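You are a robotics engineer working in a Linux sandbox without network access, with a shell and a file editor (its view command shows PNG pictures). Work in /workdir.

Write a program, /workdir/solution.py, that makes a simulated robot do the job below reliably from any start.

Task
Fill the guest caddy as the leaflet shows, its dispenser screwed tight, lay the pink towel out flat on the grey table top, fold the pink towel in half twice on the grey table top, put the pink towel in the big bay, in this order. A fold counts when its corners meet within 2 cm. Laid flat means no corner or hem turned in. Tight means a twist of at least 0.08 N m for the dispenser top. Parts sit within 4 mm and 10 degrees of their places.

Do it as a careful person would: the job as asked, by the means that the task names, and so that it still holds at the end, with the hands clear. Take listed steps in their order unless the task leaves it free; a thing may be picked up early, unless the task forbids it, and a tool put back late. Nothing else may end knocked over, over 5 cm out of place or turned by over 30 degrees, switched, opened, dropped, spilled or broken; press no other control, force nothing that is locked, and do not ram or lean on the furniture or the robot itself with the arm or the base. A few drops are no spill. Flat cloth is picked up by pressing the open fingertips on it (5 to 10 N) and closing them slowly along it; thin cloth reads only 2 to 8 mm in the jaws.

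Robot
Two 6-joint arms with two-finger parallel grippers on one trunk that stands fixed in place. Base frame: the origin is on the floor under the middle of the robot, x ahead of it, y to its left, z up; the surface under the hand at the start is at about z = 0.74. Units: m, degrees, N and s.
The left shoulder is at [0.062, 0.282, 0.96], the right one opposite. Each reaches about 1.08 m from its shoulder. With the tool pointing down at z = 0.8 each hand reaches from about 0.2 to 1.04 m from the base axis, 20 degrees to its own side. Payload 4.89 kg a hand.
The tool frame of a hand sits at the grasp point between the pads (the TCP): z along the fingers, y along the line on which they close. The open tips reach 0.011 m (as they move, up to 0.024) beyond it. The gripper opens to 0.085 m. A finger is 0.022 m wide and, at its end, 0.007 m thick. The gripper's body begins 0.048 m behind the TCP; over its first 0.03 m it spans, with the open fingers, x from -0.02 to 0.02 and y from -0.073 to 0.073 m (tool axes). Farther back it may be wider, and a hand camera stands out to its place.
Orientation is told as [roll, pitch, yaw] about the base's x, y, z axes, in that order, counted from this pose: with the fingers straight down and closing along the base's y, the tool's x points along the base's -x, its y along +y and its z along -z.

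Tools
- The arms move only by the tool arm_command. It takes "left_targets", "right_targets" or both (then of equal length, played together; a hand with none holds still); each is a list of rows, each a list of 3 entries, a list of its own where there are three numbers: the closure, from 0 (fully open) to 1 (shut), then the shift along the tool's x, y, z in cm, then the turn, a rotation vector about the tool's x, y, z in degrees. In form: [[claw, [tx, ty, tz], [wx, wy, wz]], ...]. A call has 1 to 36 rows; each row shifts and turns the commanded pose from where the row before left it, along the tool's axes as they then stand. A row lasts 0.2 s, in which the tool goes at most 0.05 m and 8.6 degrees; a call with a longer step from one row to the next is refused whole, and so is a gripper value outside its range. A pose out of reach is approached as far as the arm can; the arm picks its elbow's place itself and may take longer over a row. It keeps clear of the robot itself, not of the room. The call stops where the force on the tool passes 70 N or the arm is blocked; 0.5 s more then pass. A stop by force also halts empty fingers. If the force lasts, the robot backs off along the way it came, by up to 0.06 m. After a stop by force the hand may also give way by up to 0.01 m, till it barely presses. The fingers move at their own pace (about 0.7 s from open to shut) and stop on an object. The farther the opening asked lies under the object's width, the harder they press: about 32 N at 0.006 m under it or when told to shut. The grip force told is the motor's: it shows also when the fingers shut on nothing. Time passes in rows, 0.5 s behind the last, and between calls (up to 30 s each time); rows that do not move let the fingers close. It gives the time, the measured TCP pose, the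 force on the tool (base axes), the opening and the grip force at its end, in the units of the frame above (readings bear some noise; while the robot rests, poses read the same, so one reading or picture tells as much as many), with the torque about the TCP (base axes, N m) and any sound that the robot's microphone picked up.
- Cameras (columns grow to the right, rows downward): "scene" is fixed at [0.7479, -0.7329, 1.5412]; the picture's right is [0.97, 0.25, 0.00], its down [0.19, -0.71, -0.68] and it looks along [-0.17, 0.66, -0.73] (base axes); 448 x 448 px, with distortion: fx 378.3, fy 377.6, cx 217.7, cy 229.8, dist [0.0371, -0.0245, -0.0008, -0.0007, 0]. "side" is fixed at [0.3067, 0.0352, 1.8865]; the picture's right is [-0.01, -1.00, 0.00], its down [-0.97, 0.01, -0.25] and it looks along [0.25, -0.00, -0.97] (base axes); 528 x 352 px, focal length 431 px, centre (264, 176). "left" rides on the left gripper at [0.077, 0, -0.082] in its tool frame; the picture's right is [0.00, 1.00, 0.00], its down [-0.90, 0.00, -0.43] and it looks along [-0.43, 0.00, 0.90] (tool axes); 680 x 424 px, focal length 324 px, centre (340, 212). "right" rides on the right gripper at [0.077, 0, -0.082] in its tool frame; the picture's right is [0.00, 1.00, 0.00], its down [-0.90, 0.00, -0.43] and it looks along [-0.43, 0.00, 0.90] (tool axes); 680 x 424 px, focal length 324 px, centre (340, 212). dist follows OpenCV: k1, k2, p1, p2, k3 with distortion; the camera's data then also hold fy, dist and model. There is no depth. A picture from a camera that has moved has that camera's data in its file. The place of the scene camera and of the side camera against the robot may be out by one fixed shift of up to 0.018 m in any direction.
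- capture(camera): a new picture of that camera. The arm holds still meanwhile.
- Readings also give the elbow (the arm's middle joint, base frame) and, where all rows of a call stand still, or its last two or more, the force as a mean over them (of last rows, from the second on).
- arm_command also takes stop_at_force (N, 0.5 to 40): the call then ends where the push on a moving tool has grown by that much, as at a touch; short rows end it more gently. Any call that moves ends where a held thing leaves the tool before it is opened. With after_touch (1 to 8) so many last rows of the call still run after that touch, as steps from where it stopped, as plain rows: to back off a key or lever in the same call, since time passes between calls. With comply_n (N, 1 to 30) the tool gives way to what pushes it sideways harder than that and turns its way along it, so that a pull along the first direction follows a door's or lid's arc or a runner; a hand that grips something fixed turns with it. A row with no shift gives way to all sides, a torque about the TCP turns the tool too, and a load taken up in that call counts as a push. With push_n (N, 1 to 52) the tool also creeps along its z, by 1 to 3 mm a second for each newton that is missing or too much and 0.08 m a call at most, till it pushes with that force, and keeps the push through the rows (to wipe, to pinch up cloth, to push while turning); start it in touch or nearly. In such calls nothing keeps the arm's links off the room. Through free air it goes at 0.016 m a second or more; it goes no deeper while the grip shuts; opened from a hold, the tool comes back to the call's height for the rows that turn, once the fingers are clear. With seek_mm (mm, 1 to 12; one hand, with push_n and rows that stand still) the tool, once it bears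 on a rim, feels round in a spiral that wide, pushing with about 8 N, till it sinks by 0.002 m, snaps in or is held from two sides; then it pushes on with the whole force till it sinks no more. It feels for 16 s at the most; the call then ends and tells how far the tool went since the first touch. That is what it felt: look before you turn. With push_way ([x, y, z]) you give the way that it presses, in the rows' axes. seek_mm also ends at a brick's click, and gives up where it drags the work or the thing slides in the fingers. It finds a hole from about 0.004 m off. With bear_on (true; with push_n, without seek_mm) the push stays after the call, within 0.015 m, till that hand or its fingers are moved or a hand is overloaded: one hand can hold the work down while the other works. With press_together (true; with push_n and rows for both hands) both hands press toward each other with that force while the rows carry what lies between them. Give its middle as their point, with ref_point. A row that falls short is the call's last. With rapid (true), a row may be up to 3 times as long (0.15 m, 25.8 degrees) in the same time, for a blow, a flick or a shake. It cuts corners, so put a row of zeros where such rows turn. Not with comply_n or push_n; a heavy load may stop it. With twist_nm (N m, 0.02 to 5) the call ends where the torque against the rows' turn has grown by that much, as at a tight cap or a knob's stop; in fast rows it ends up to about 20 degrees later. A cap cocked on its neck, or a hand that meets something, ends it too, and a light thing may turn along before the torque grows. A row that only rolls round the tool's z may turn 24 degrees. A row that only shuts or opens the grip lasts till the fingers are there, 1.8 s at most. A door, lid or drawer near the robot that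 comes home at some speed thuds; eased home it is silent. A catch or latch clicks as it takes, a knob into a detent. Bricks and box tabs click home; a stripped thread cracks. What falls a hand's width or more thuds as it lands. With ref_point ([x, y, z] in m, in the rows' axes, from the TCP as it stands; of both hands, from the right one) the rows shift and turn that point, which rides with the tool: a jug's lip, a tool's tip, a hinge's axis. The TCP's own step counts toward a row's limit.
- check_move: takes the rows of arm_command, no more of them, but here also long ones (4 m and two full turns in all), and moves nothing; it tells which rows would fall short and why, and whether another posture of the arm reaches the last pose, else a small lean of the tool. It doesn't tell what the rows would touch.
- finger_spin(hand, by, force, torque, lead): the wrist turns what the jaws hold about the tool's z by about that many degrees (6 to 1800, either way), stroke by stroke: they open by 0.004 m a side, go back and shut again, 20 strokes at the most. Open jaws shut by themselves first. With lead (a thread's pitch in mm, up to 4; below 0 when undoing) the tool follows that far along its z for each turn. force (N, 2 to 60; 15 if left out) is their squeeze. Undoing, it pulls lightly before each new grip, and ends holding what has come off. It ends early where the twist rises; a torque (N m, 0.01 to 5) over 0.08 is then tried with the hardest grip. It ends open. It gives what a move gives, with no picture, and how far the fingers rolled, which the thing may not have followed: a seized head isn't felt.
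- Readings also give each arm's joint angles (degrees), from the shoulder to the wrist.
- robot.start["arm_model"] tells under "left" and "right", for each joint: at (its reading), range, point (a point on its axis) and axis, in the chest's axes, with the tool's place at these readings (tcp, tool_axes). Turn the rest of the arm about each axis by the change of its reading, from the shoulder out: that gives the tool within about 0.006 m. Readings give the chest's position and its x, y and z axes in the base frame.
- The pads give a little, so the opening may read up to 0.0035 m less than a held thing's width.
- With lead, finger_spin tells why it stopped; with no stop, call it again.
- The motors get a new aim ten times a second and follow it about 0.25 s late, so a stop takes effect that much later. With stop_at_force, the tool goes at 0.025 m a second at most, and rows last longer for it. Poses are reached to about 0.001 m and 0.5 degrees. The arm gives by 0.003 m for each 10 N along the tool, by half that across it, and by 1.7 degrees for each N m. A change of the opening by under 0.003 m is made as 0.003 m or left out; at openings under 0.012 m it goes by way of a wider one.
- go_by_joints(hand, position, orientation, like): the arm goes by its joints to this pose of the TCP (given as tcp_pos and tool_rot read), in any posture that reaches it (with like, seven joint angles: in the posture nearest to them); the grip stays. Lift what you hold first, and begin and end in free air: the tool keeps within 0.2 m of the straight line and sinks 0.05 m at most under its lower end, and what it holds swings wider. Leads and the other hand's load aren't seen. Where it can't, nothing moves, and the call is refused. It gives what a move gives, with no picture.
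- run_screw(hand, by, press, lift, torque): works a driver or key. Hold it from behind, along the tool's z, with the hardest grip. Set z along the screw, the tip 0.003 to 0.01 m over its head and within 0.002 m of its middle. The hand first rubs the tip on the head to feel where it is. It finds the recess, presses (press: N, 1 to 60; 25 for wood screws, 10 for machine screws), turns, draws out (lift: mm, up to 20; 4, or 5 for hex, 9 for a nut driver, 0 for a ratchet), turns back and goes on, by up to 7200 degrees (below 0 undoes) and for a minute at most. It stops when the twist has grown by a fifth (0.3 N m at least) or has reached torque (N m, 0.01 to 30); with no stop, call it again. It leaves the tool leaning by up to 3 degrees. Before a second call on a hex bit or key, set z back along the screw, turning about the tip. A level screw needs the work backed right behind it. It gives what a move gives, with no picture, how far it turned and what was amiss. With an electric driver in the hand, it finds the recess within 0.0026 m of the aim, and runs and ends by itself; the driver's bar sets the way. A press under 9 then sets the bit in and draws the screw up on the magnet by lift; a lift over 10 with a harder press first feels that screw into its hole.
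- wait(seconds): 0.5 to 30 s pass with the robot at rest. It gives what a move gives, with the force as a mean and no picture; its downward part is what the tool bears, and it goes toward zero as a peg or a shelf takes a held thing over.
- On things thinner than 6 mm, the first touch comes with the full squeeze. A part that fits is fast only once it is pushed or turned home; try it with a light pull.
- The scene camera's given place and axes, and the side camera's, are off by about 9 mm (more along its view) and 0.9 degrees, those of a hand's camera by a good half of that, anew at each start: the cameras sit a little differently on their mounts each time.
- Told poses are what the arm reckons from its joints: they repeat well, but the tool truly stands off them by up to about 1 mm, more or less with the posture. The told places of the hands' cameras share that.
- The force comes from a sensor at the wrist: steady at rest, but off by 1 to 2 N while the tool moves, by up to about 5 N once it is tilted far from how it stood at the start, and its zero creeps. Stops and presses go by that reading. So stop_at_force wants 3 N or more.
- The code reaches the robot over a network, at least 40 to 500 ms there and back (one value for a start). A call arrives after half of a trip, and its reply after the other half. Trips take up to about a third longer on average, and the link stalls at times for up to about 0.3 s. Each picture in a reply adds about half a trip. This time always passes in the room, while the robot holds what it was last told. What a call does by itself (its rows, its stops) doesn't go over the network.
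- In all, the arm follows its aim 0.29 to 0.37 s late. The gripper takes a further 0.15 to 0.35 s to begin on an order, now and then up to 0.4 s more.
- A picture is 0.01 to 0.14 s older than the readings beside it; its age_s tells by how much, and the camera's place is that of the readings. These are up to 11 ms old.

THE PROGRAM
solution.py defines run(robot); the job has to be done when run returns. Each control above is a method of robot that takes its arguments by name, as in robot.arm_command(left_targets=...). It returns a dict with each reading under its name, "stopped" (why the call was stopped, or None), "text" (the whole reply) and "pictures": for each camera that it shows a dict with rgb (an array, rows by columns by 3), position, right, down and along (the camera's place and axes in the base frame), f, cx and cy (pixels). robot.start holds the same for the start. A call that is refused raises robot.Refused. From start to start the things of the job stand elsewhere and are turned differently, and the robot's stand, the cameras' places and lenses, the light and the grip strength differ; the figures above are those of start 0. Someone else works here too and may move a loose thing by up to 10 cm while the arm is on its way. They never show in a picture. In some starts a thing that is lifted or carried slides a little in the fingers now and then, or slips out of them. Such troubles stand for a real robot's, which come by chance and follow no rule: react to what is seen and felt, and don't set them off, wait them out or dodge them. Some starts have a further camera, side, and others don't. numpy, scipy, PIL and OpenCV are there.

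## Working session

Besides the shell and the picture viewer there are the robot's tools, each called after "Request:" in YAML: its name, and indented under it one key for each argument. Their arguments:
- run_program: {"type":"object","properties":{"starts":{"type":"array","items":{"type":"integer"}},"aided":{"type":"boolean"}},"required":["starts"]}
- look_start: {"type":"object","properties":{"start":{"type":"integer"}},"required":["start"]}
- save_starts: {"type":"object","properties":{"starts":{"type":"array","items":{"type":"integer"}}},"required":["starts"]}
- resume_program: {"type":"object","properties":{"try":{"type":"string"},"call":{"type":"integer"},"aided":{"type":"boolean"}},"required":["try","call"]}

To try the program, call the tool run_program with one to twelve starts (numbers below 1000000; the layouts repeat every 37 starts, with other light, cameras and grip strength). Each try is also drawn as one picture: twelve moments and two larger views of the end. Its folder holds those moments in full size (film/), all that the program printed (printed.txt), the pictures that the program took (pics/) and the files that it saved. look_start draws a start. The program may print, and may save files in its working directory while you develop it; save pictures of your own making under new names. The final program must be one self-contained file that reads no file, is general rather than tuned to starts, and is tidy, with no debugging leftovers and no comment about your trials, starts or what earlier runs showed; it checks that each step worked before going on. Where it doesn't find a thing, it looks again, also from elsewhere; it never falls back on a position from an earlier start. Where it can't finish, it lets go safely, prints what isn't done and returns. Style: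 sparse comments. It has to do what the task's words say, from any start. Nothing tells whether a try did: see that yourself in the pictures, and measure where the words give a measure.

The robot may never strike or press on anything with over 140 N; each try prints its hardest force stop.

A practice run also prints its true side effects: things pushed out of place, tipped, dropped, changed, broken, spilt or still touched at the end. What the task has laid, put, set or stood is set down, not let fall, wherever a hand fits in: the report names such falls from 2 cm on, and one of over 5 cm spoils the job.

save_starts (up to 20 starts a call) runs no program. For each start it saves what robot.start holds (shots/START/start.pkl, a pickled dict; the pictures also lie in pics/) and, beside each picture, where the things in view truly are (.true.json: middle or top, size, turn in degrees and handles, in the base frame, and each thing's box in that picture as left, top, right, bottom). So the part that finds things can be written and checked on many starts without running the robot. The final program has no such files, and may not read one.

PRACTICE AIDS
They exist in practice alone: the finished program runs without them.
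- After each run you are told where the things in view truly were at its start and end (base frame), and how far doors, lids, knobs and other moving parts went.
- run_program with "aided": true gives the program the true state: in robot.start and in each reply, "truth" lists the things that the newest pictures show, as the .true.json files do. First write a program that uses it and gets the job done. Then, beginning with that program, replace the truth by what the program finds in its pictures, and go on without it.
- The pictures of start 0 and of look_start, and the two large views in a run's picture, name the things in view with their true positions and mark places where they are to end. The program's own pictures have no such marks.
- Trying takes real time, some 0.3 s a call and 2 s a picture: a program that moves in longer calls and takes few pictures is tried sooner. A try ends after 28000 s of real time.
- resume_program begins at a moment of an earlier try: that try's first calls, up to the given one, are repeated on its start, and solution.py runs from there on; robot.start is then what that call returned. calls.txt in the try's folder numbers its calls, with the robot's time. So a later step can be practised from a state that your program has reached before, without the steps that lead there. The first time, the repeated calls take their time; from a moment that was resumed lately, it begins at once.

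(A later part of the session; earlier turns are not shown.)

```bash
cd /workdir; for s in 0 3 5 9 12 14 15 16 17 21 27 33; do echo "== $s $(head -1 runs/028_start$s/log.txt | grep -o "'collar': '[a-z]*'") zone@$(grep ' zone' runs/028_start$s/log.txt | cut -c1-4) crash $(grep -c CRASH runs/028_start$s/log.txt)"; done; sed -n 1,95p runs/028_start0/log.txt | cut -c1-200 | grep -v " pic "
```

```text
== 0 'collar': 'seek' zone@ 368 crash 0
== 3 'collar': 'peck' zone@ 951 crash 2
== 5 'collar': 'drop' zone@ 375 crash 0
== 9 'collar': 'seek' zone@ 398 crash 0
== 12 'collar': 'peck' zone@ 597 crash 0
== 14 'collar': 'drop' zone@ 452 crash 0
== 15 'collar': 'seek' zone@ 404 crash 0
== 16 'collar': 'peck' zone@ 399 crash 0
== 17 'collar': 'drop' zone@ 501 crash 0
== 21 'collar': 'seek' zone@ 426 crash 0
== 27 'collar': 'peck' zone@ 463 crash 2
== 33 'collar': 'drop' zone@ 389 crash 0
   0 0 {'collar': 'seek', 'fast': 480, 'slow': 5, 'limit': 680, 'recess': 0.016, 'squares': 2, 'sq': 0, 'bay': -45, 'f1': {'open': 0.047, 'bias': 0.001, 'drag': 0.04, 'low': 0.004, 'aside': (0.018, -0
  10 survey [0.494,0.181,0.74] 0.199 0.851 [0.495,-0.45,0.74] 0.798 [0.778,-0.061,0.74] [[-4.2, 3.8, -8.5], [4.6, 1.8, -6.9]]
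  10 search lid 0.732 err [ 0.6  0.2 -2. ] tilt 0/0
  10 search soap 0.798 err [ 0.4 -2.   3. ] tilt 1/0
  10 search jar 0.721 err [-0.1  0.4  2.2] tilt 1/0
  10 search holder 0.656 err [ 1.9 -1.9 -6.1] tilt 3/0
  10 search bottle 0.630 err [-0.7 -2.4  1.4] tilt 1/0
  10 search pump 0.581 err [ 1.7 -2.3  2.8] tilt 102/103
  25 nudge l [0.495,0.248,0.766] yaw 90 F [0.1,-4.5,1.0] gap 85.2 
  33 find caddy [1.092,-0.543,-0.0] -0.077 0.870 err [-0.5  0.6 -0.4] tilt 0/0
  36 refit bottle 1 0.722 err [-0.8 -1.1  1.4] tilt 2/0
  36 plan bottle right 0.084 w 0.050 0.066 yaw -2 lean 0 goal tilt 0
  38 refit bottle 2 0.646 err [-0.6 -1.3  0.7] tilt 2/0
  42 down r off [-0.3  0.2 -0.7] yaw -3 F [0.4,-0.3,0.3] gap 66.5 
  44 shut r [0.682,-0.377,0.803] yaw -3 F [0.2,-0.2,0.4] gap 49.9 
  46 lifted r [0.682,-0.377,0.828] yaw -3 F [0.0,-0.2,-2.2] gap 49.9 
  50 in hand bottle 0.594 [-1.423,-0.004,0.633] [-0.1,-1.8,0.0] err [-0.  -0.5 -0.8] tilt 2/2
  50 caddy [1.046,-0.988] -0.561 0.746 127 err [ 0.5 -0.5  0.1] tilt 0/0
  53 lower r off [ 0.2 -0.2  0.2] yaw -0 F [0.0,-0.5,0.7] gap 49.9 stopped in row 11 (right hand): the force on the tool changed by as much as was asked; the commanded pose now lies on the row's line,
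  53 plan bottle left 0.012 w 0.050 0.066 yaw 0 lean 0 goal tilt 0
  60 refit bottle 1 0.685 err [1.1 1.8 0.5] tilt 0/0
  64 down l off [-0.3 -0.2 -0.3] yaw 0 F [-0.2,0.2,0.0] gap 66.5 
  66 shut l [0.495,0.155,0.809] yaw 1 F [-0.2,0.3,-0.2] gap 49.9 
  67 lifted l [0.495,0.156,0.834] yaw 1 F [0.0,-0.4,-2.5] gap 49.9 
  69 in hand bottle 0.629 [0.446,0.226,0.32] [-0.0,0.2,0.0] err [0.3 1.2 0.1] tilt 0/0
  69 caddy [1.289,1.138] 0.108 0.812 92 err [ 0.8  1.7 -0.4] tilt 0/0
  73 lower l off [ 0.3 -0.1  0.1] yaw 0 F [-0.6,-0.3,-2.1] gap 49.9 stopped in row 12 (left hand): the force on the tool changed by as much as was asked; the commanded pose now lies on the row's line,
  77 caddy [-0.594,-1.922] -0.035 0.794 174 err [ 0.2 -0.2 -0.3] tilt 0/0
  77 refit bottle 1 0.773 err [0.7 1.1 0.6] tilt 0/0
  77 seated? bottle [1.176,2.691,0.063] 0.178 0.032 {'name': 'square dispenser bottle', 'centre': [0.591, 0.311, 0.791], 'size': [0.05, 0.05, 0.091], 'yaw': 0.0, 'tilt': 0, 'foot_top_z': [0.746, 0.837
  83 refit pump 2 0.660 err [-1.1 -0.5  3.3] tilt 100/103
  83 plan pump right 4.900 w 0.032 0.048 yaw 37 lean 7 goal tilt 103
  86 refit pump 3 0.769 err [-0.8 -0.5  2.8] tilt 103/103
  90 down r off [-0.2 -0.8  0.6] yaw 35 F [-0.9,-0.6,1.3] gap 48.5 
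  91 shut r [0.449,-0.339,0.778] yaw 35 F [-1.0,-0.5,1.1] gap 31.7 
  92 lifted r [0.449,-0.339,0.803] yaw 35 F [-0.7,-0.1,0.4] gap 31.7 
  96 in hand pump 0.691 [-0.273,-0.253,0.017] [-0.1,-0.0,-0.3] err [ 0.  -0.4  2.6] tilt 103/103
  96 caddy [0.146,0.783] -0.373 0.787 98 err [ 0.3  0.5 -0.2] tilt 0/0
  99 lower r off [ 0.9 -0.1  2.2] yaw 92 F [0.9,-0.3,-0.5] gap 31.7 stopped in row 10 (right hand): the force on the tool changed by as much as was asked; the commanded pose now lies on the row's line
 106 caddy [-0.055,1.328] -0.033 0.846 250 err [ 0.1  1.1 -0.3] tilt 0/0
 106 refit pump 1 0.691 err [ 0.9 -0.1 -0.4] tilt 103/103
 106 plan pump left 4.538 w 0.032 0.048 yaw 90 lean 48 goal tilt 0
 110 refit pump 2 0.622 err [ 4.6 -1.2 -4.9] tilt 103/103
 110 plan pump left 4.678 w 0.032 0.048 yaw 90 lean 48 goal tilt 0
 112 refit pump 3 0.679 err [10.5 -1.3 -5.1] tilt 103/103
 112 plan pump left 4.329 w 0.032 0.048 yaw 91 lean 48 goal tilt 0
 115 refit pump 3 0.627 err [10.2 -1.5 -5.3] tilt 103/103
 119 down l off [ 0.4 -0.2  0.4] yaw 90 F [-1.2,1.8,0.2] gap 48.5 
 120 shut l [0.467,0.191,0.776] yaw 90 F [-1.6,0.9,0.4] gap 31.7 
 121 lifted l [0.466,0.191,0.801] yaw 90 F [-1.3,0.9,-1.3] gap 31.7 
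 126 in hand pump 0.727 [-0.315,0.114,0.17] [0.1,-1.2,-0.1] err [10.  -6.5 -0.1] tilt 1/0
 126 caddy [0.0,0.0] -0.033 0.000 None err [ 0.1  1.1 -0.3] tilt 0/0
 126 refit bottle 1 0.592 err [0.5 1.3 0.6] tilt 0/0
 132 lower l off [-0.4 -0.3  0.9] yaw 14 F [-0.9,0.6,-2.8] gap 31.7 stopped in row 23 (left hand): the force on the tool changed by as much as was asked; the commanded pose now lies on the row's line,
 137 caddy [0.212,-1.441] 0.077 0.810 190 err [ 0.3 -0.3 -0.3] tilt 0/0
 137 refit pump 1 0.600 err [ 1.8  1.6 -0.9] tilt 2/0
 137 seated? pump [0.266,0.128,-0.113] 1.703 0 {'name': 'dispenser top', 'centre': [0.589, 0.319, 0.823], 'size': [0.032, 0.048, 0.105], 'yaw': -173.0, 'tilt': 0, 'foot_top_z': [0.771, 0.876]}
 146 regrip l off [-0.3 -0.2  0.8] yaw 99 F [0.0,0.3,-0.2] gap 31.7 
 152 twist l off [-0.9 -0.6 -1.9] yaw -159 F [-0.8,-0.1,2.9] gap 31.7 
 152     257.200 [-0.13,-0.03,0.01] -161.200
 158 regrip l off [ 0.3  0.1 -0.6] yaw 21 F [-0.6,0.4,-0.8] gap 31.7 
 162 twist l off [-0.6 -0.8 -1.8] yaw -158 F [-2.4,-0.9,2.1] gap 31.7 
 162     436.900 [-0.05,0.06,0.01] -161.000
 168 regrip l off [ 0.4  0.2 -0. ] yaw 22 F [-0.5,0.2,0.3] gap 31.7 
 176 twist l off [ 0.1 -0.4 -1.2] yaw -159 F [-0.3,-2.0,2.8] gap 31.7 
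 176     617.300 [-0.09,0.03,0.02] -161.500
 182 regrip l off [ 0.1  0.1 -0.2] yaw 22 F [-0.2,0.4,-0.4] gap 31.9 
 187 twist l off [ 0.3 -0.6 -1.1] yaw -72 F [-1.7,-0.6,-0.6] gap 31.9 stopped in row 20 (left hand): the torque grew by the amount asked; the commanded pose is now the measured one
 187     711.100 [-0.02,-0.14,-0.09] -74.900
```

```bash
cd /workdir; ls; ls runs | tail -15; wc -l src/*.py; cat src/x_all.py
```

```text
__pycache__
log.txt
old
pics
runs
shots
solution.py
src
start.pkl
start0
tools
v
027_start70
027_start90
027_start91
028_start0
028_start12
028_start14
028_start15
028_start16
028_start17
028_start21
028_start27
028_start3
028_start33
028_start5
028_start9
    97 src/a_base.py
    51 src/a_dbg.py
   184 src/b_arm.py
   279 src/c_view.py
    50 src/d_models.py
   157 src/d_search.py
   150 src/e_room.py
   186 src/f_job.py
   237 src/g_fill.py
    99 src/g_outline.py
   375 src/h_towel.py
   179 src/i_fold.py
    38 src/j_run.py
    16 src/x_all.py
    38 src/x_f1.py
    23 src/x_fold.py
     1 src/x_k.py
    18 src/x_probe.py
    18 src/x_state.py
    20 src/x_towel.py
  2216 total

STARTS = {0.6272: 0, 0.5524: 3, 0.5497: 5, 0.5341: 9, 0.5473: 12, 0.5388: 14, 0.5803: 15, 0.6166: 16, 0.4156: 17, 0.5299: 21, 0.6664: 27, 0.5361: 33}
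def variant(robot):
    s = STARTS.get(round(robot.start['right_tcp_pos'][0], 4), -1); k = list(STARTS.values()).index(s) if s >= 0 else 0
    V.update(collar=('seek', 'peck', 'drop')[k % 3], fast=480, slow=5, limit=680, recess=0.016, squares=2, sq=(0, -25)[k % 2], bay=(-45, -32)[k // 2 % 2],
             f1=dict(open=0.047, bias=0.001, drag=0.04, low=0.004, aside=(0.018, -0.018), recline=(60, 78)[k // 6]),
             f2=dict(open=0.05, bias=(0.004, 0.003)[k // 3 % 2], drag=0.05, low=0.012, aside=(0.022, -0.031), recline=(45, 45, 60)[k % 3]))
    log(s, V)
    return 9
import traceback
def _install(self, name, real=Whole.install):
    try:
        if NOW[0] < 560: real(self, name)
    except Exception:
        log('CRASH', traceback.format_exc()); self.back_off()
Whole.install = _install
```

```bash
cd /workdir; cat src/a_base.py src/a_dbg.py src/b_arm.py
```

```text
import functools
import itertools
import math

import cv2
import numpy as np
from scipy.ndimage import gaussian_filter1d, minimum_filter1d
from scipy.spatial import ConvexHull

DOWN = np.diag([-1.0, 1.0, -1.0])
UP = np.array([0.0, 0.0, 1.0])
TABLE = 0.74


def vec(*a):
    return np.array(a, float)


def unit(v):
    v = np.asarray(v, float)
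    return v / (np.linalg.norm(v) + 1e-12)


def norm(v):
    return float(np.linalg.norm(v))


def rot(v):
    """Rotation matrix of a rotation vector in degrees."""
    return cv2.Rodrigues(np.radians(np.asarray(v, float)))[0]


def rotvec(R):
    return np.degrees(cv2.Rodrigues(R)[0].ravel())


def rz(a):
    return rot([0, 0, a])


def heading(a):
    return vec(math.cos(math.radians(a)), math.sin(math.radians(a)), 0)


def bearing(v):
    return math.degrees(math.atan2(v[1], v[0]))


def wrap(a, period=360.0):
    return (a + period / 2) % period - period / 2


def at(p, z):
    return vec(p[0], p[1], z)


def tool(yaw=0.0, pitch=0.0, roll=0.0):
    """Tool axes: fingers down, then rolled, pitched and turned about the base axes."""
    return rz(yaw) @ rot([0, pitch, 0]) @ rot([roll, 0, 0]) @ DOWN


def yaw_of(R):
    """The yaw of tool axes, whichever way they lean."""
    return math.degrees(math.atan2(-R[1, 0] - R[0, 1], R[1, 1] - R[0, 0]))


def angle(a, b):
    return math.degrees(math.acos(np.clip(unit(a) @ unit(b), -1, 1)))


class Pose:
    def __init__(self, p, R=None):
        self.p, self.R = np.array(p, float), np.eye(3) if R is None else R

    def __call__(self, *x):
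        return np.asarray(x[0] if len(x) == 1 else x, float) @ self.R.T + self.p

    def __matmul__(self, other):
        return Pose(self(other.p), self.R @ other.R)

    def __add__(self, shift):
        return Pose(self.p + shift, self.R)

    def inverse(self):
        return Pose(-self.R.T @ self.p, self.R.T)

    @property
    def yaw(self):
        return bearing(self.R[:, 0])

    @property
    def tilt(self):
        return angle(self.R[:, 2], UP)


class Failed(Exception):
    """A step did not work."""

import time, pickle
from scipy.spatial.transform import Rotation
T0 = time.time()
_LOG = open('log.txt', 'w')
TRUTH = {}
NOW = [0.0]
NAMES = {'bottle': 'square dispenser bottle', 'jar': 'round guest jar', 'lid': 'wooden jar lid', 'holder': 'oblong soap holder', 'soap': 'yellow guest soap', 'pump': 'dispenser top', 'caddy': 'guest caddy'}
def _f(x):
    if isinstance(x, np.ndarray): return str(np.round(x, 1 if np.abs(x).max() > 3 else 3).tolist()).replace(' ', '')
    return '%.3f' % x if isinstance(x, (float, np.floating)) else x
def log(*a):
    print('%4.0f' % NOW[0], *[_f(x) for x in a], file=_LOG, flush=True)
def show(B, tag, h, goal=None):
    NOW[0] = B.reply['time_s']
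    log(tag, h.side[0], h.p if goal is None else 'off ' + str(((h.p - goal) * 1000).round(1)), 'yaw %.0f' % yaw_of(h.R), 'F', h.force.round(1), 'gap %.1f' % (h.gap * 1000), (B.reply['stopped'] or '')[:160])
_N = [0]
def keep(job, hand, reply):
    NOW[0] = job.body.reply['time_s']
    t = {t['name']: t for t in reply.get('truth', [])}
    TRUTH.clear(); TRUTH.update(t)
    p = dict(reply['pictures'][hand.side]); p['png'] = cv2.imencode('.png', p.pop('rgb'))[1]
    p.update(tag=_N[0], cam=hand.side, truth=t, tool=(hand.p, hand.R, hand.gap), time=NOW[0], fix=(hand.mount['fix'].p, hand.mount['fix'].R, hand.mount.get('grey')),
             parts={n: (q.p, q.R) for n, q in list(job.room.parts.items()) + [(k, getattr(job.room, k)) for k in ('caddy', 'board', 'leaflet')] if q})
    with open('views.pkl', 'ab') as f: pickle.dump(p, f)
    log('pic', _N[0], hand.side[0]); _N[0] += 1
def err(name, pose):
    t = TRUTH.get(NAMES[name])
    if not t: return ''
    s = CADDY if name == 'caddy' else SHAPES[name]
    return 'err %s tilt %.0f/%s' % (((pose((s.low + s.high) / 2) - t['centre']) * 1000).round(1), pose.tilt, t['tilt'])
V = {}
def towel_truth(tag=''):
    t = TRUTH.get('pink towel')
    if t:
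        c = np.array(t['own_corners'])
        log('  T' + tag, c, t['lies_open'], t['top_z'], 'sides', np.array([norm(c[i] - c[(i + 1) % 4]) for i in range(4)]))
def towel_log(o):
    towel_truth()
    pose, half = o.box()
    log('  O', pose.p[:2], '%.1f' % pose.yaw, 2 * half, 'area %.3f' % o.share, 'whole' if o.whole else 'cut', 'FLAT' if o.is_flat() else '', ' '.join('%s:%.1f' % (_f(c.tip[:2]), c.fault) for c in o.corners if c.fault < 3))
def peek(job):
    r = job.robot.capture(camera='scene')
    TRUTH.clear(); TRUTH.update({t['name']: t for t in r.get('truth', [])}); towel_truth('p')
def keep_start(robot):
    pickle.dump({k: v for k, v in robot.start.items() if k not in ('pictures', 'truth', 'text')}, open('start.pkl', 'wb'))
def which(p):
    t = TRUTH.get('pink towel')
    if not t: return -2
    d = np.linalg.norm((np.array(t['own_corners']) - p)[:, :2], axis=1)
    return d.argmin() if d.min() < 0.02 else -1


FELL_SHORT = 'it fell short'


def tip_reach(gap):
    """How far the finger tips stand beyond the TCP at an opening."""
    return float(np.interp(gap, [0, 0.021, 0.0425, 0.059, 0.072, 0.0852], [0.0244, 0.0246, 0.0227, 0.0193, 0.016, 0.0114]))


def claw_for(gap):
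    return float(np.clip(1 - gap / 0.0852, 0, 1))


def distance(a, b):
    """The free distance between two sets of balls."""
    return (np.linalg.norm(a[:, None, :3] - b[:, :3], axis=2) - a[:, 3:] - b[:, 3]).min()


class Hand:
    """Latest readings and the kinematics of one arm."""

    def __init__(self, side, start):
        self.side = side
        self.sign = 1 if side == 'left' else -1
        self.claw, self.held, self.bite = 0.0, None, None
        self.mount = {'fix': Pose([0, 0, 0]), 'known': False}
        model = start['arm_model'][side]
        chest, axes = vec(*start['chest position']), np.array(start['chest axes']).T
        used = [k for k, a in enumerate(model['axis']) if norm(a) > 0.5]
        self.used = used
        self.q0 = np.array(model['at'])[used]
        self.limits = np.array(model['range'])[used]
        self.points = np.array(model['point'])[used] @ axes.T + chest
        self.axes = np.array([unit(axes @ model['axis'][k]) for k in used])
        self.read(start)
        self.p0, self.R0 = self.p, self.R

    def read(self, reply):
        s = self.side
        roll, pitch, yaw = reply[s + '_tool_rot']
        self.p, self.R = vec(*reply[s + '_tcp_pos']), tool(yaw, pitch, roll)
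        self.force = vec(*reply.get(s + '_mean force', reply[s + '_ft_force']))
        self.torque = vec(*reply[s + '_torque'])
        self.gap = reply[s + '_finger_gap']
        self.q = np.array(reply[s + '_joint angles'])[self.used]

    @property
    def pose(self):
        return Pose(self.p, self.R)

    def chain(self, q):
        R, t = np.eye(3), np.zeros(3)
        points, axes = [], []
        for a, c, dq in zip(self.axes, self.points, q - self.q0):
            points.append(R @ c + t)
            axes.append(R @ a)
            J = rot(a * dq)
            R, t = R @ J, R @ (c - J @ c) + t
        return R @ self.p0 + t, R @ self.R0, np.array(points), np.array(axes)

    def swing(self, p):
        return bearing(p - self.points[0]) - bearing(self.p0 - self.points[0])

    @functools.lru_cache(64)
    def solve(self, pose):
        """The joint angles and the joints' places for a pose, or None."""
        q = self.q0.copy()
        swing = self.swing(pose(0, 0, -0.24))
        q[0] += swing * self.axes[0, 2]
        q[5] = wrap(q[5] + (yaw_of(pose.R) - yaw_of(self.R0) - swing) * self.axes[5, 2])
        for _ in range(14):
            p, R, points, axes = self.chain(q)
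            e = np.hstack([pose.p - p, 0.3 * np.radians(rotvec(pose.R @ R.T))])
            if norm(e) < 1e-3:
                return q, points
            J = np.hstack([np.cross(axes, p - points), 0.3 * axes]).T
            dq = np.degrees(J.T @ np.linalg.solve(J @ J.T + 1e-4 * np.eye(6), e))
            q += dq * min(1, 25 / (np.abs(dq).max() + 1e-9))
        return None

    def reaches(self, pose):
        """Whether the arm takes this pose with ease, its wrist clear of the table and of the trunk."""
        solved = self.solve(pose)
        if not solved or pose.p[0] < 0.22:
            return False
        q, points = solved
        return bool((q > self.limits[:, 0] + 6).all() and (q < self.limits[:, 1] - 6).all() and q[2] > 20
                    and abs(q[4] - 90) < 68 and points[3, 2] > TABLE + 0.09 and norm((points[5] - points[0])[:2]) > 0.225)

    def balls(self, pose):
        """Balls (x, y, z, radius) that cover the hand, the wrist and the forearm at a pose."""
        balls = [(*pose(p), r) for *p, r in ((0, 0, -0.24, 0.06), (0, 0, -0.16, 0.05), (0, -0.035, -0.075, 0.04), (0, 0.035, -0.075, 0.04),
                                             (0.075, 0, -0.087, 0.035), (0, 0, -0.01, 0.035))]
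        solved = self.solve(pose)
        if solved:
            elbow, first, second = solved[1][2:5]
            balls += [(*p, 0.06) for p in (second, first, 0.75 * first + 0.25 * elbow, 0.5 * (first + elbow))]
        return np.array(balls)

    def eased(self, p, R, axis=None):
        """These tool axes, leaned as little as the arm needs to reach p."""
        if axis is None:
            axis = unit(np.cross(UP, p - self.points[0]))
        for lean in (0, 12, -12, 24, -24, 36, -36, 48, -48):
            if self.reaches(Pose(p, rot(axis * lean) @ R)):
                return rot(axis * lean) @ R
        raise Failed('a pose is out of reach')

    def sweep(self, start, goal, shares):
        """Poses between two others, turning the way round that the wrist allows."""
        yaws = [wrap(yaw_of(q.R) - self.swing(q.p)) + self.swing(q.p) for q in (start, goal)]
        ends = [rz(-y) @ q.R for y, q in zip(yaws, (start, goal))]
        spin = rotvec(ends[1] @ ends[0].T)
        return [Pose(start.p + t * (goal.p - start.p), rz(yaws[0] + t * (yaws[1] - yaws[0])) @ rot(t * spin) @ ends[0]) for t in shares]


class Body:
    """Both arms: turns lists of way points (position, axes, claw) into rows."""

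    def __init__(self, robot):
        self.robot = robot
        self.left, self.right = Hand('left', robot.start), Hand('right', robot.start)
        self.reply = robot.start

    def call(self, name, **args):
        try:
            self.reply = getattr(self.robot, name)(**args)
        except self.robot.Refused as refusal:
            raise Failed(f'the robot refused ({refusal})') from None
        self.left.read(self.reply)
        self.right.read(self.reply)
        return self.reply

    def apart(self, poses):
        """The free distance between the arms; a hand without a pose stands where it is."""
        return distance(*(h.balls(poses.get(h, h.pose)) for h in (self.left, self.right)))

    def rows(self, paths, step, turn):
        state = {h: (h.p, h.R, h.claw) for h in paths}
        rows = {h: [] for h in paths}
        for k in range(len(next(iter(paths.values())))):
            legs, n = {}, 1
            for h, path in paths.items():
                p, R, claw = state[h]
                goal = tuple(path[k]) + (None,) * (3 - len(path[k]))
                state[h] = tuple(old if new is None else new for old, new in zip(state[h], goal))
                legs[h] = (state[h][0] - p, R, rotvec(R.T @ state[h][1]))
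                n = max(n, math.ceil(norm(legs[h][0]) / step), math.ceil(norm(legs[h][2]) / turn))
            for h, (shift, R, spin) in legs.items():
                for _ in range(n):
                    rows[h].append([float(state[h][2]), (R.T @ shift * 100 / n).tolist(), (spin / n).tolist()])
                    R = R @ rot(spin / n)
        return rows

    def play(self, paths, step=0.048, turn=8.4, **options):
        """Run way points for one or both hands; returns why it stopped, or None."""
        rows = self.rows(paths, step, turn)
        poses = {h: h.pose for h in paths}
        least = min(0.015, self.apart(poses) - 0.005)
        for k, row in enumerate(zip(*rows.values())):
            poses = {h: q @ Pose(vec(*r[1]) / 100, rot(r[2])) for (h, q), r in zip(poses.items(), row)}
            if (len(rows[next(iter(rows))]) - k) % 2 and self.apart(poses) < least:
                raise Failed('the arms would meet')
        for k in range(0, len(next(iter(rows.values()))), 36):
            part = {h.side + '_targets': r[k:k + 36] for h, r in rows.items()}
            reply = self.call('arm_command', **part, **options)
            for h, r in rows.items():
                h.claw = r[k:k + 36][-1][0]
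            if reply['stopped']:
                return reply['stopped']
        if not options and any(norm(h.p - q.p) > 0.03 for h, q in poses.items()):
            log('SHORT', [(h.p - q.p).round(3) for h, q in poses.items()], reply['text'][:900])  #D
            return FELL_SHORT
        return None

    def go(self, hand, *path, **options):
        return self.play({hand: path}, **options)

    def roll(self, hand, by, rate, **options):
        """Turn the wrist clockwise, by at most this rate in a row; returns why it stopped, or None."""
        n = math.ceil(abs(by) / rate)
        rows = [[hand.claw, [0, 0, 0], [0, 0, by / n]]] * n
        return self.call('arm_command', **{hand.side + '_targets': rows}, **options)['stopped']
```

```bash
cd /workdir; cat src/e_room.py src/f_job.py
```

```text
@functools.lru_cache(64)
def gripper_cloud(gap):
    """Points on the outside of a gripper with its camera and wrist, in tool axes."""
    tip, y = tip_reach(gap), gap / 2
    heights = vec(0, 6, 13, 21, 29, 37, 44, 51, 60) / 1000
    outer = y + np.interp(heights, [0, 0.018, 0.037, 0.048], [0.0075, 0.011, 0.02, 0.033])
    points = [(x * (1 + 6 * h), s * b, tip - h) for h, o in zip(heights, outer) for b in (y, (y + o) / 2, o)
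              for x in (-0.011, 0, 0.011) for s in (-1, 1)]
    points += [(x, b, -0.048) for x in (-0.02, 0, 0.02) for b in np.linspace(-y - 0.03, y + 0.03, 9)]
    points += [(x, b, z) for x in (-0.02, 0.02) for b in (-0.07, 0.07) for z in (-0.062, -0.08)]
    points += [(x, b, z) for x in (0.055, 0.08, 0.105) for b in (-0.025, 0, 0.025) for z in (-0.068, -0.105)]
    return np.vstack([points] + [ring(r, z, n=14) for r, z in ((0.04, -0.078), (0.045, -0.12), (0.05, -0.17), (0.06, -0.24))])


def throat(gap):
    """Points where the links of the fingers come inward, in tool axes."""
    return np.array([(x, s * (gap / 2 - 0.004), tip_reach(gap) - h) for x in (-0.011, 0, 0.011) for s in (-1, 1) for h in (0.041, 0.05)])


class Room:
    """What is known to stand on the table."""

    def __init__(self):
        self.caddy = self.board = self.leaflet = None
        self.parts = {}
        self.cells = lattice((0.1, -1.0), (1.1, 0.6), 0.005)
        self.cloth = np.zeros(self.cells.shape[:2], np.float32)

    def map_cloth(self, views):
        self.cloth[:] = 0
        for colour, top in (('pink', 0.04), ('blue', 0.11)):
            mask = np.uint8(colour_map(views, colour, self.cells, TABLE + 0.012) > 0.45)
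            inside = cv2.distanceTransform(mask, cv2.DIST_L2, 3) * 0.005
            self.cloth = np.maximum(self.cloth, np.minimum(top, inside * (0.4 + 8 * top)))

    def solids(self, skip=None):
        fixed = [(WALLS, self.caddy), (BOARD, self.board), (POST, self.board), (EASEL, self.leaflet)]
        return [s for s in fixed if s[1]] + [(SHAPES[n], p) for n, p in self.parts.items() if n != skip]

    def near(self, name, p):
        """The things close to p that may hide the part there."""
        return [(s, q) for s, q in self.solids(name) if s not in (EASEL, BOARD) and s.distance(q.inverse()(p[None])) < 0.029]

    def clearance(self, points, skip=None):
        """The least distance of the points from anything; cloth counts as soft."""
        heap = sample(self.cloth, ((points[:, :2] - self.cells[0, 0]) / 0.005)[:, ::-1])
        soft = np.where(heap > 0.003, 0.006 + 0.25 * (points[:, 2] - TABLE - heap), 1)
        soft = np.maximum(soft, points[:, 2] - TABLE - heap)
        return min([points[:, 2].min() - TABLE, soft.min()]
                   + [shape.distance(pose.inverse()(points)) for shape, pose in self.solids(skip)])

    def goal(self, name):
        """Where a part belongs."""
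        if name in WELL_X:
            return self.caddy @ Pose([WELL_X[name], WELL_Y, FLOOR])
        under, height = SEATS[name]
        return Pose(at(self.parts[under].p, TABLE + FLOOR + height), rz(self.parts[under].yaw) if name == 'soap' else np.eye(3))

    def in_bay(self, name):
        p = self.caddy.inverse()(self.parts[name](0, 0, MIDDLE[name]))
        return abs(p[0]) < 0.125 and abs(p[1] - BAY_Y) < 0.09


SEATS = {'pump': ('bottle', 0.085), 'lid': ('jar', 0.0526), 'soap': ('holder', 0.0045)}
SAME_AFTER = {'bottle': 90, 'pump': 45, 'jar': 30, 'lid': 30, 'holder': 180, 'soap': 180}
# Where the jaws may close: middle, bearings of the closing line, width, how far the tips may pass the middle, cost.
ROUND, SQUARE, ACROSS, ALONG = range(0, 360, 15), range(0, 360, 90), (90, 270), (0, 180)
GRIPS = {
    'bottle': [((0, 0, 0.058), SQUARE, 0.05, (0.016, 0.008), 0), ((0, 0, 0.042), SQUARE, 0.05, (0.013,), 0.1),
               ((0, 0, 0.0865), ROUND, 0.0238, (0.004,), 2)],
    'pump': [((0, 0, 0.0083), ROUND, 0.0318, (0.009, 0.005), 0), ((0, 0, 0.037), ROUND, 0.0192, (0.005,), 2.5)],
    'jar': [((0, 0, 0.04), ROUND, 0.054, (0.012, 0), 0)],
    'lid': [((0, 0, 0.021), ROUND, 0.0146, (0.0045,), 0)],
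    'holder': [((x, 0, 0.016), ACROSS, 0.0556, (0.009, 0.0035), 40 * abs(x)) for x in (0, -0.012, 0.012, -0.024, 0.024)]
              + [((0, y, 0.016), ACROSS, 0.003, (0.007,), 3) for y in (-0.0263, 0.0263)],
    'soap': [((x, 0, 0.02), ACROSS, 0.0428, (0.011, 0.004, -0.002), 40 * abs(x)) for x in (0, -0.01, 0.01, -0.02, 0.02)]
            + [((0, 0, 0.02), ALONG, 0.0706, (0.011,), 2)],
}


class Grasp:
    """A hold on a part (the tool in the part's axes), and where the part is to go in it."""

    def __init__(self, hold, width, cost):
        self.hold, self.width, self.cost = hold, width, cost
        self.opening = self.goal = None


def grasps(hand, name, pose):
    back = pose.inverse()
    for middle, bearings, width, depths, cost in GRIPS[name]:
        for y in (pose.R @ heading(b) for b in bearings):
            if abs(y[2]) > 0.55:
                continue
            for lean in (0, -12, 12, -25, 25, -38, 38, -48, 48):
                z = rot(y * lean) @ unit(y * y[2] - UP)
                R = np.c_[np.cross(y, z), y, z]
                turned = abs(wrap(yaw_of(R) - hand.swing(pose.p) / 2))
                for k, depth in enumerate(depths):
                    hold = back @ Pose(pose(middle) + z * (depth - tip_reach(width)), R)
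                    yield Grasp(hold, width, cost + 0.5 * k + 0.025 * angle(z, -UP) + 2 * abs(y[2]) + (turned / 130) ** 2)


def tightness(clearance, enough):
    return 3 * max(0, 1 - clearance / enough) ** 2 + 20 * (clearance < 0.0005)


def plan_grasp(room, hand, other, name, goals, avoid=()):
    """The best hold that takes the part from where it is to one of the goals (pose, cost)."""
    pose, shape = room.parts[name], SHAPES[name]
    best, least = None, 30
    for g in sorted(grasps(hand, name, pose), key=lambda g: g.cost):
        if g.cost + min(extra for _, extra in goals) >= least:
            break
        start = pose @ g.hold
        options = []
        for goal, extra in goals:
            end = goal @ g.hold
            lean = angle(end.R[:, 2], -UP)
            if lean < 60:
                options.append((extra + 0.015 * lean + abs(wrap(yaw_of(end.R) - yaw_of(start.R))) / 300
                                + (wrap(yaw_of(end.R) - hand.swing(end.p) / 2) / 130) ** 2, goal))
        options.sort(key=lambda o: o[0])
        cost = g.cost + sum(3 for a in avoid if angle(a.hold.R[:, 1], g.hold.R[:, 1]) % 160 < 20)
        if not options or cost + options[0][0] >= least:
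            continue
        fits = []
        for spare in (0.016, 0.009):
            opening = min(max(g.width + spare, 0.02), 0.085)
            cloud = gripper_cloud(opening)
            own = shape.distance(g.hold(cloud))
            around = min(room.clearance(start(cloud), name), room.clearance(start(gripper_cloud(g.width)), name))
            fits.append((tightness(around, 0.007) + tightness(own, 0.003) + 60 * (0.016 - spare), opening))
        extra, g.opening = min(fits)
        cost += extra + tightness(shape.distance(g.hold(throat(g.width))) + 0.002, 0.003)
        if cost + options[0][0] >= least or not (hand.reaches(start) and hand.reaches(start + 0.1 * UP)):
            continue
        for extra, goal in options:
            end = goal @ g.hold
            if cost + extra >= least:
                break
            extra += tightness(min(room.clearance(end(gripper_cloud(g.width + w)), name) for w in (0, 0.008)), 0.003)
            apart = norm((end(0, 0, -0.24) - other)[:2]) > 0.24
            if cost + extra < least and apart and hand.reaches(end) and hand.reaches(end + 0.08 * UP):
                best, least, g.goal = g, cost + extra, goal
    if best:
        best.cost = least
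    return best


ORDER = ('bottle', 'pump', 'jar', 'lid', 'holder', 'soap')
SURE = {'bottle': 0.42, 'pump': 0.4, 'jar': 0.55, 'lid': 0.42, 'holder': 0.5, 'soap': 0.55}
FLAT = (1e-5, 1e-3, 1e-3)


def aimed(target, R, distance):
    """The tool pose with these axes whose camera looks at the target."""
    return Pose(target - R @ CAMERA(0, 0, distance), R)


class Job:
    """Looking and moving, for all the steps."""

    def __init__(self, robot):
        self.robot, self.body, self.room = robot, Body(robot), Room()
        self.hands = self.left, self.right = self.body.left, self.body.right
        keep_start(robot)  #D

    def look(self, hand):
        reply = self.robot.capture(camera=hand.side)
        keep(self, hand, reply)  #D
        return View(reply['pictures'][hand.side], hand.mount, hand.pose, hand.gap)

    def other(self, hand):
        return self.left if hand is self.right else self.right

    def rest(self, hand):
        """Where a hand waits while the other one works."""
        y = self.room.caddy.p[1] + (0.22 if hand is self.left else -0.72)
        return Pose([max(self.room.caddy.p[0] - 0.03, 0.45), y, 1.02], tool())

    def route(self, hand, goal, claw=None):
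        """Way points up, across and down to a pose, as low as is safe."""
        cloud, skip = gripper_cloud(max(hand.gap, 0.0852 * (1 - (hand.claw if claw is None else claw)))), None
        if hand.held:
            skip, grip = hand.held
            cloud = np.vstack([cloud, grip(SHAPES[skip].points[::2])])
        steps = hand.sweep(hand.pose, goal, np.linspace(0, 1, 13))
        far = norm((goal.p - hand.p)[:2]) > 0.12
        for level in np.arange(min(hand.p[2], goal.p[2]), 1.2, 0.015):
            way = [Pose(at(q.p, max(q.p[2], level)), q.R) for q in steps]
            if all(self.room.clearance(q(cloud), skip) > 0.014 and (not far or q(cloud)[:, 2].min() > TABLE + 0.07) for q in way[1:-1]):
                break
        return [(q.p, q.R, claw) for q in (way[0], way[4], way[8], way[12], goal)]

    def move(self, hand, goal, claw=None):
        """Take a hand to a pose while the other one makes way, or after it has."""
        other = self.other(hand)
        goals = {other: (self.rest(other), 0.0)} if norm(other.p - self.rest(other).p) > 0.02 else {}
        goals[hand] = (goal, claw)
        try:
            stop = self.body.play({h: self.route(h, *g) for h, g in goals.items()})
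        except Failed:
            stop = FELL_SHORT
        if stop == FELL_SHORT:
            stop = [self.body.play({h: self.route(h, *g)}) for h, g in goals.items()][-1]
        if stop:
            raise Failed(f'the arm stopped on its way ({stop})')

    def views(self, hand, target, distance=0.24, yaws=(0,)):
        """Pictures of a place, from those of these sides that the hand can reach."""
        views = []
        for yaw in yaws:
            for pitch, more in ((10, 0), (22, 0), (-8, 0), (25, 0.08), (38, 0.08), (-22, 0.05)):
                pose = aimed(target, tool(yaw, pitch), distance + more)
                if hand.reaches(pose) and self.room.clearance(pose(gripper_cloud(0.085))) > 0.02:
                    self.move(hand, pose, None if hand.held else 0.0)
                    views.append(self.look(hand))
                    break
        return views

    def survey(self):
        """Find the caddy, the board and the leaflet, and fit each camera's mount on the first two."""
        room, hands = self.room, (self.left, self.right)
        views = {h: [] for h in hands}
        for x in (0.5, 0.62, 0.42):
            self.body.play({h: [(at(h.p, 1.1),), (vec(x, y, 1.14), tool(0, 18), 0.0)] for h, y in zip(hands, (0.25, -0.35))})
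            for h in hands:
                views[h].append(self.look(h))
            room.caddy = find_slab(views[self.left], CADDY, (0.15, -0.1), (0.9, 0.6))
            room.board = find_slab(views[self.right], BOARD, (0.15, -0.8), (0.9, -0.05))
            if room.caddy and room.board:
                break
        else:
            raise Failed('the caddy or the board is not to be seen')
        for yaw, ahead in ((65, 0.03), (0, 0.12), (-65, 0.03)):
            R = tool(yaw, 14)
            self.body.play({h: [(q.p, q.R)] for h, q in ((self.left, aimed(room.caddy(ahead, 0, 0) + heading(yaw) * 0.02, R, 0.42)),
                                                         (self.right, aimed(room.board(ahead, 0, 0), R, 0.42)))})
            for h in hands:
                views[h].append(self.look(h))
        room.caddy, room.board = (fit(shape, pose, views[h], (20, 12, 6, 4, 3, 2, 2), (0.01, 0.01) + FLAT + (3,), mount=h.mount)
                                  for h, shape, pose in zip(hands, (CADDY, BOARD), (room.caddy, room.board)))
        for h in hands:
            h.mount['known'] = True
            for v in views[h]:
                v.update()
        middle = (room.caddy.p + room.board.p)[:2] / 2
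        room.leaflet = find_leaflet([views[h][k] for h in hands for k in (0, -2)], middle + (0.15, -0.1), middle + (0.35, 0.17))
        room.map_cloth(views[self.right] + views[self.left][:1])
        log('survey', room.caddy.p, room.caddy.yaw, support(CADDY, room.caddy, views[self.left]), room.board.p, support(BOARD, room.board, views[self.right]), room.leaflet and room.leaflet.p, [(h.mount['fix'].p * 1000).round(1).tolist() for h in hands])  #D
        return views[self.right]

    def search(self, name, views, around, radius):
        """Find a part anywhere within the radius; returns whether it was found."""
        room, shape = self.room, SHAPES[name]
        cells = lattice(around[:2] - radius, around[:2] + radius, 0.004)
        heat = cv2.GaussianBlur(colour_map(views, shape.colour, cells, TABLE + (0.05 if name == 'jar' else 0.025)), (0, 0), 2.5 if name == 'pump' else 4)
        places = np.dstack([cells, np.zeros_like(heat)])
        heat[places[..., 0] < min(room.caddy.p[0], room.board.p[0]) - 0.21] = 0
        if room.leaflet:
            behind = room.leaflet.inverse()(places)
            heat[(behind[..., 0] > -0.01) & (np.abs(behind[..., 1]) < 0.22)] = 0
        taken = [p(0, 0, MIDDLE[n]) for n, p in room.parts.items() if n != name and SEATS.get(name, [''])[0] != n]
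        for p in taken:
            heat[np.linalg.norm(cells - p[:2], axis=2) < 0.028] = 0
        spots = []
        if name in ('lid', 'pump') and norm((around - room.caddy.p)[:2]) < 0.25:
            heat[(np.abs(room.caddy.inverse()(places)[..., :2]) < 0.16).all(axis=2)] = 0
            spots = [room.caddy(x, y, 0)[:2] for x in np.linspace(-0.096, 0.096, 5) for y in np.linspace(-0.106, 0.102, 5)]
        found = []
        for spot in spots + peaks(heat, cells, 0.045, 0.08, 4 if name == 'soap' else 7):
            near = best_views(views, at(spot, TABLE + 0.02), 3)
            found += [(score, pose, near) for score, pose in guesses(name, spot, near)]
        fits = [(fit(shape, pose, near, (7, 5, 3, 2), (0.01, 0.01, 0.005, 8, 8, 10)), near)
                for _, pose, near in sorted(found, key=lambda f: -f[0])[:5]]
        if name == 'pump' and spots:
            near = best_views(views, room.goal(name).p, 3)
            fits.append((fit_standing(room.goal(name), near, ()), near))
        best = (SURE[name], None)
        for pose, near in fits:
            score = support(shape, pose, near)
            if score > best[0] and all(norm((pose(0, 0, MIDDLE[name]) - p)[:2]) > 0.025 for p in taken):
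                best = (score, pose)
        if best[1]:
            room.parts[name] = best[1]
        log('search', name, best[0], best[1] and err(name, best[1]))  #D
        return best[1] is not None

    def refit(self, name, views, loose=(0.005, 0.005, 0.003, 4, 4, 6), share=0.7):
        """Check a part's known pose against new pictures; returns whether the last one bears it out."""
        room, shape, old = self.room, SHAPES[name], self.room.parts[name]
        others = room.near(name, old(0, 0, MIDDLE[name]))
        if name == 'pump':
            pose = (fit_leaning if old.tilt > 60 else fit_standing)(old, views, others)
        else:
            pose = fit(shape, old, views, (8, 5, 3, 2), loose, others)
        if room.in_bay(name):
            resting = fit_resting(name, pose, views, TABLE + FLOOR, others)
            pose = resting if support(shape, resting, views, others) + 0.08 > support(shape, pose, views, others) else pose
        score = support(shape, pose, views[-1:], others)
        log('refit', name, len(views), score, err(name, pose))  #D
        if score < share * SURE[name]:
            return False
        room.parts[name] = pose
        return True

    def find_caddy(self, hand):
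        """Look for the caddy anew; what is in it has gone along with it."""
        room, old = self.room, self.room.caddy
        views = self.views(hand, old(0, -0.05 * (hand is self.right), 0), 0.42, (0, 50))
        rough = find_slab(views, CADDY, old.p[:2] - 0.36, old.p[:2] + 0.36) if views else None
        if not rough:
            raise Failed('the caddy is not to be seen')
        room.caddy = fit(CADDY, rough, views, (20, 12, 6, 4, 3, 2), (0.01, 0.01) + FLAT + (3,))
        log('find caddy', (room.caddy.p - old.p) * 1000, room.caddy.yaw, support(CADDY, room.caddy, views), err('caddy', room.caddy))  #D
        for name, pose in room.parts.items():
            if (np.abs(old.inverse()(pose.p)[:2]) < 0.14).all() and not (hand.held and hand.held[0] == name):
                room.parts[name] = room.caddy @ old.inverse() @ pose

    def track_caddy(self, hand, view):
        """Follow small shifts of the caddy; returns False if it had to be looked for."""
        room = self.room
        others = [(SHAPES[n], p) for n, p in room.parts.items() if norm(p.p - room.caddy.p) < 0.25]
        loose = (0.003, 0.003) + FLAT + (1,) if hand is self.left else (0.004, 0.004, 0.003, 0.7, 0.7, 1)
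        pose = fit(CADDY, room.caddy, [view], (8, 6, 4, 2), loose, others)
        edges, score = match_edges(CADDY, pose, view, 2, others), support(CADDY, pose, [view], others)
        log('caddy', (pose.p - room.caddy.p)[:2] * 1000, pose.yaw, score, edges and len(edges[0]), err('caddy', pose))  #D
        if edges and len(edges[0]) > 30 and score < 0.38:
            self.find_caddy(hand)
            return False
        if hand is self.left and score > 0.38:
            room.caddy = pose
        return True
```

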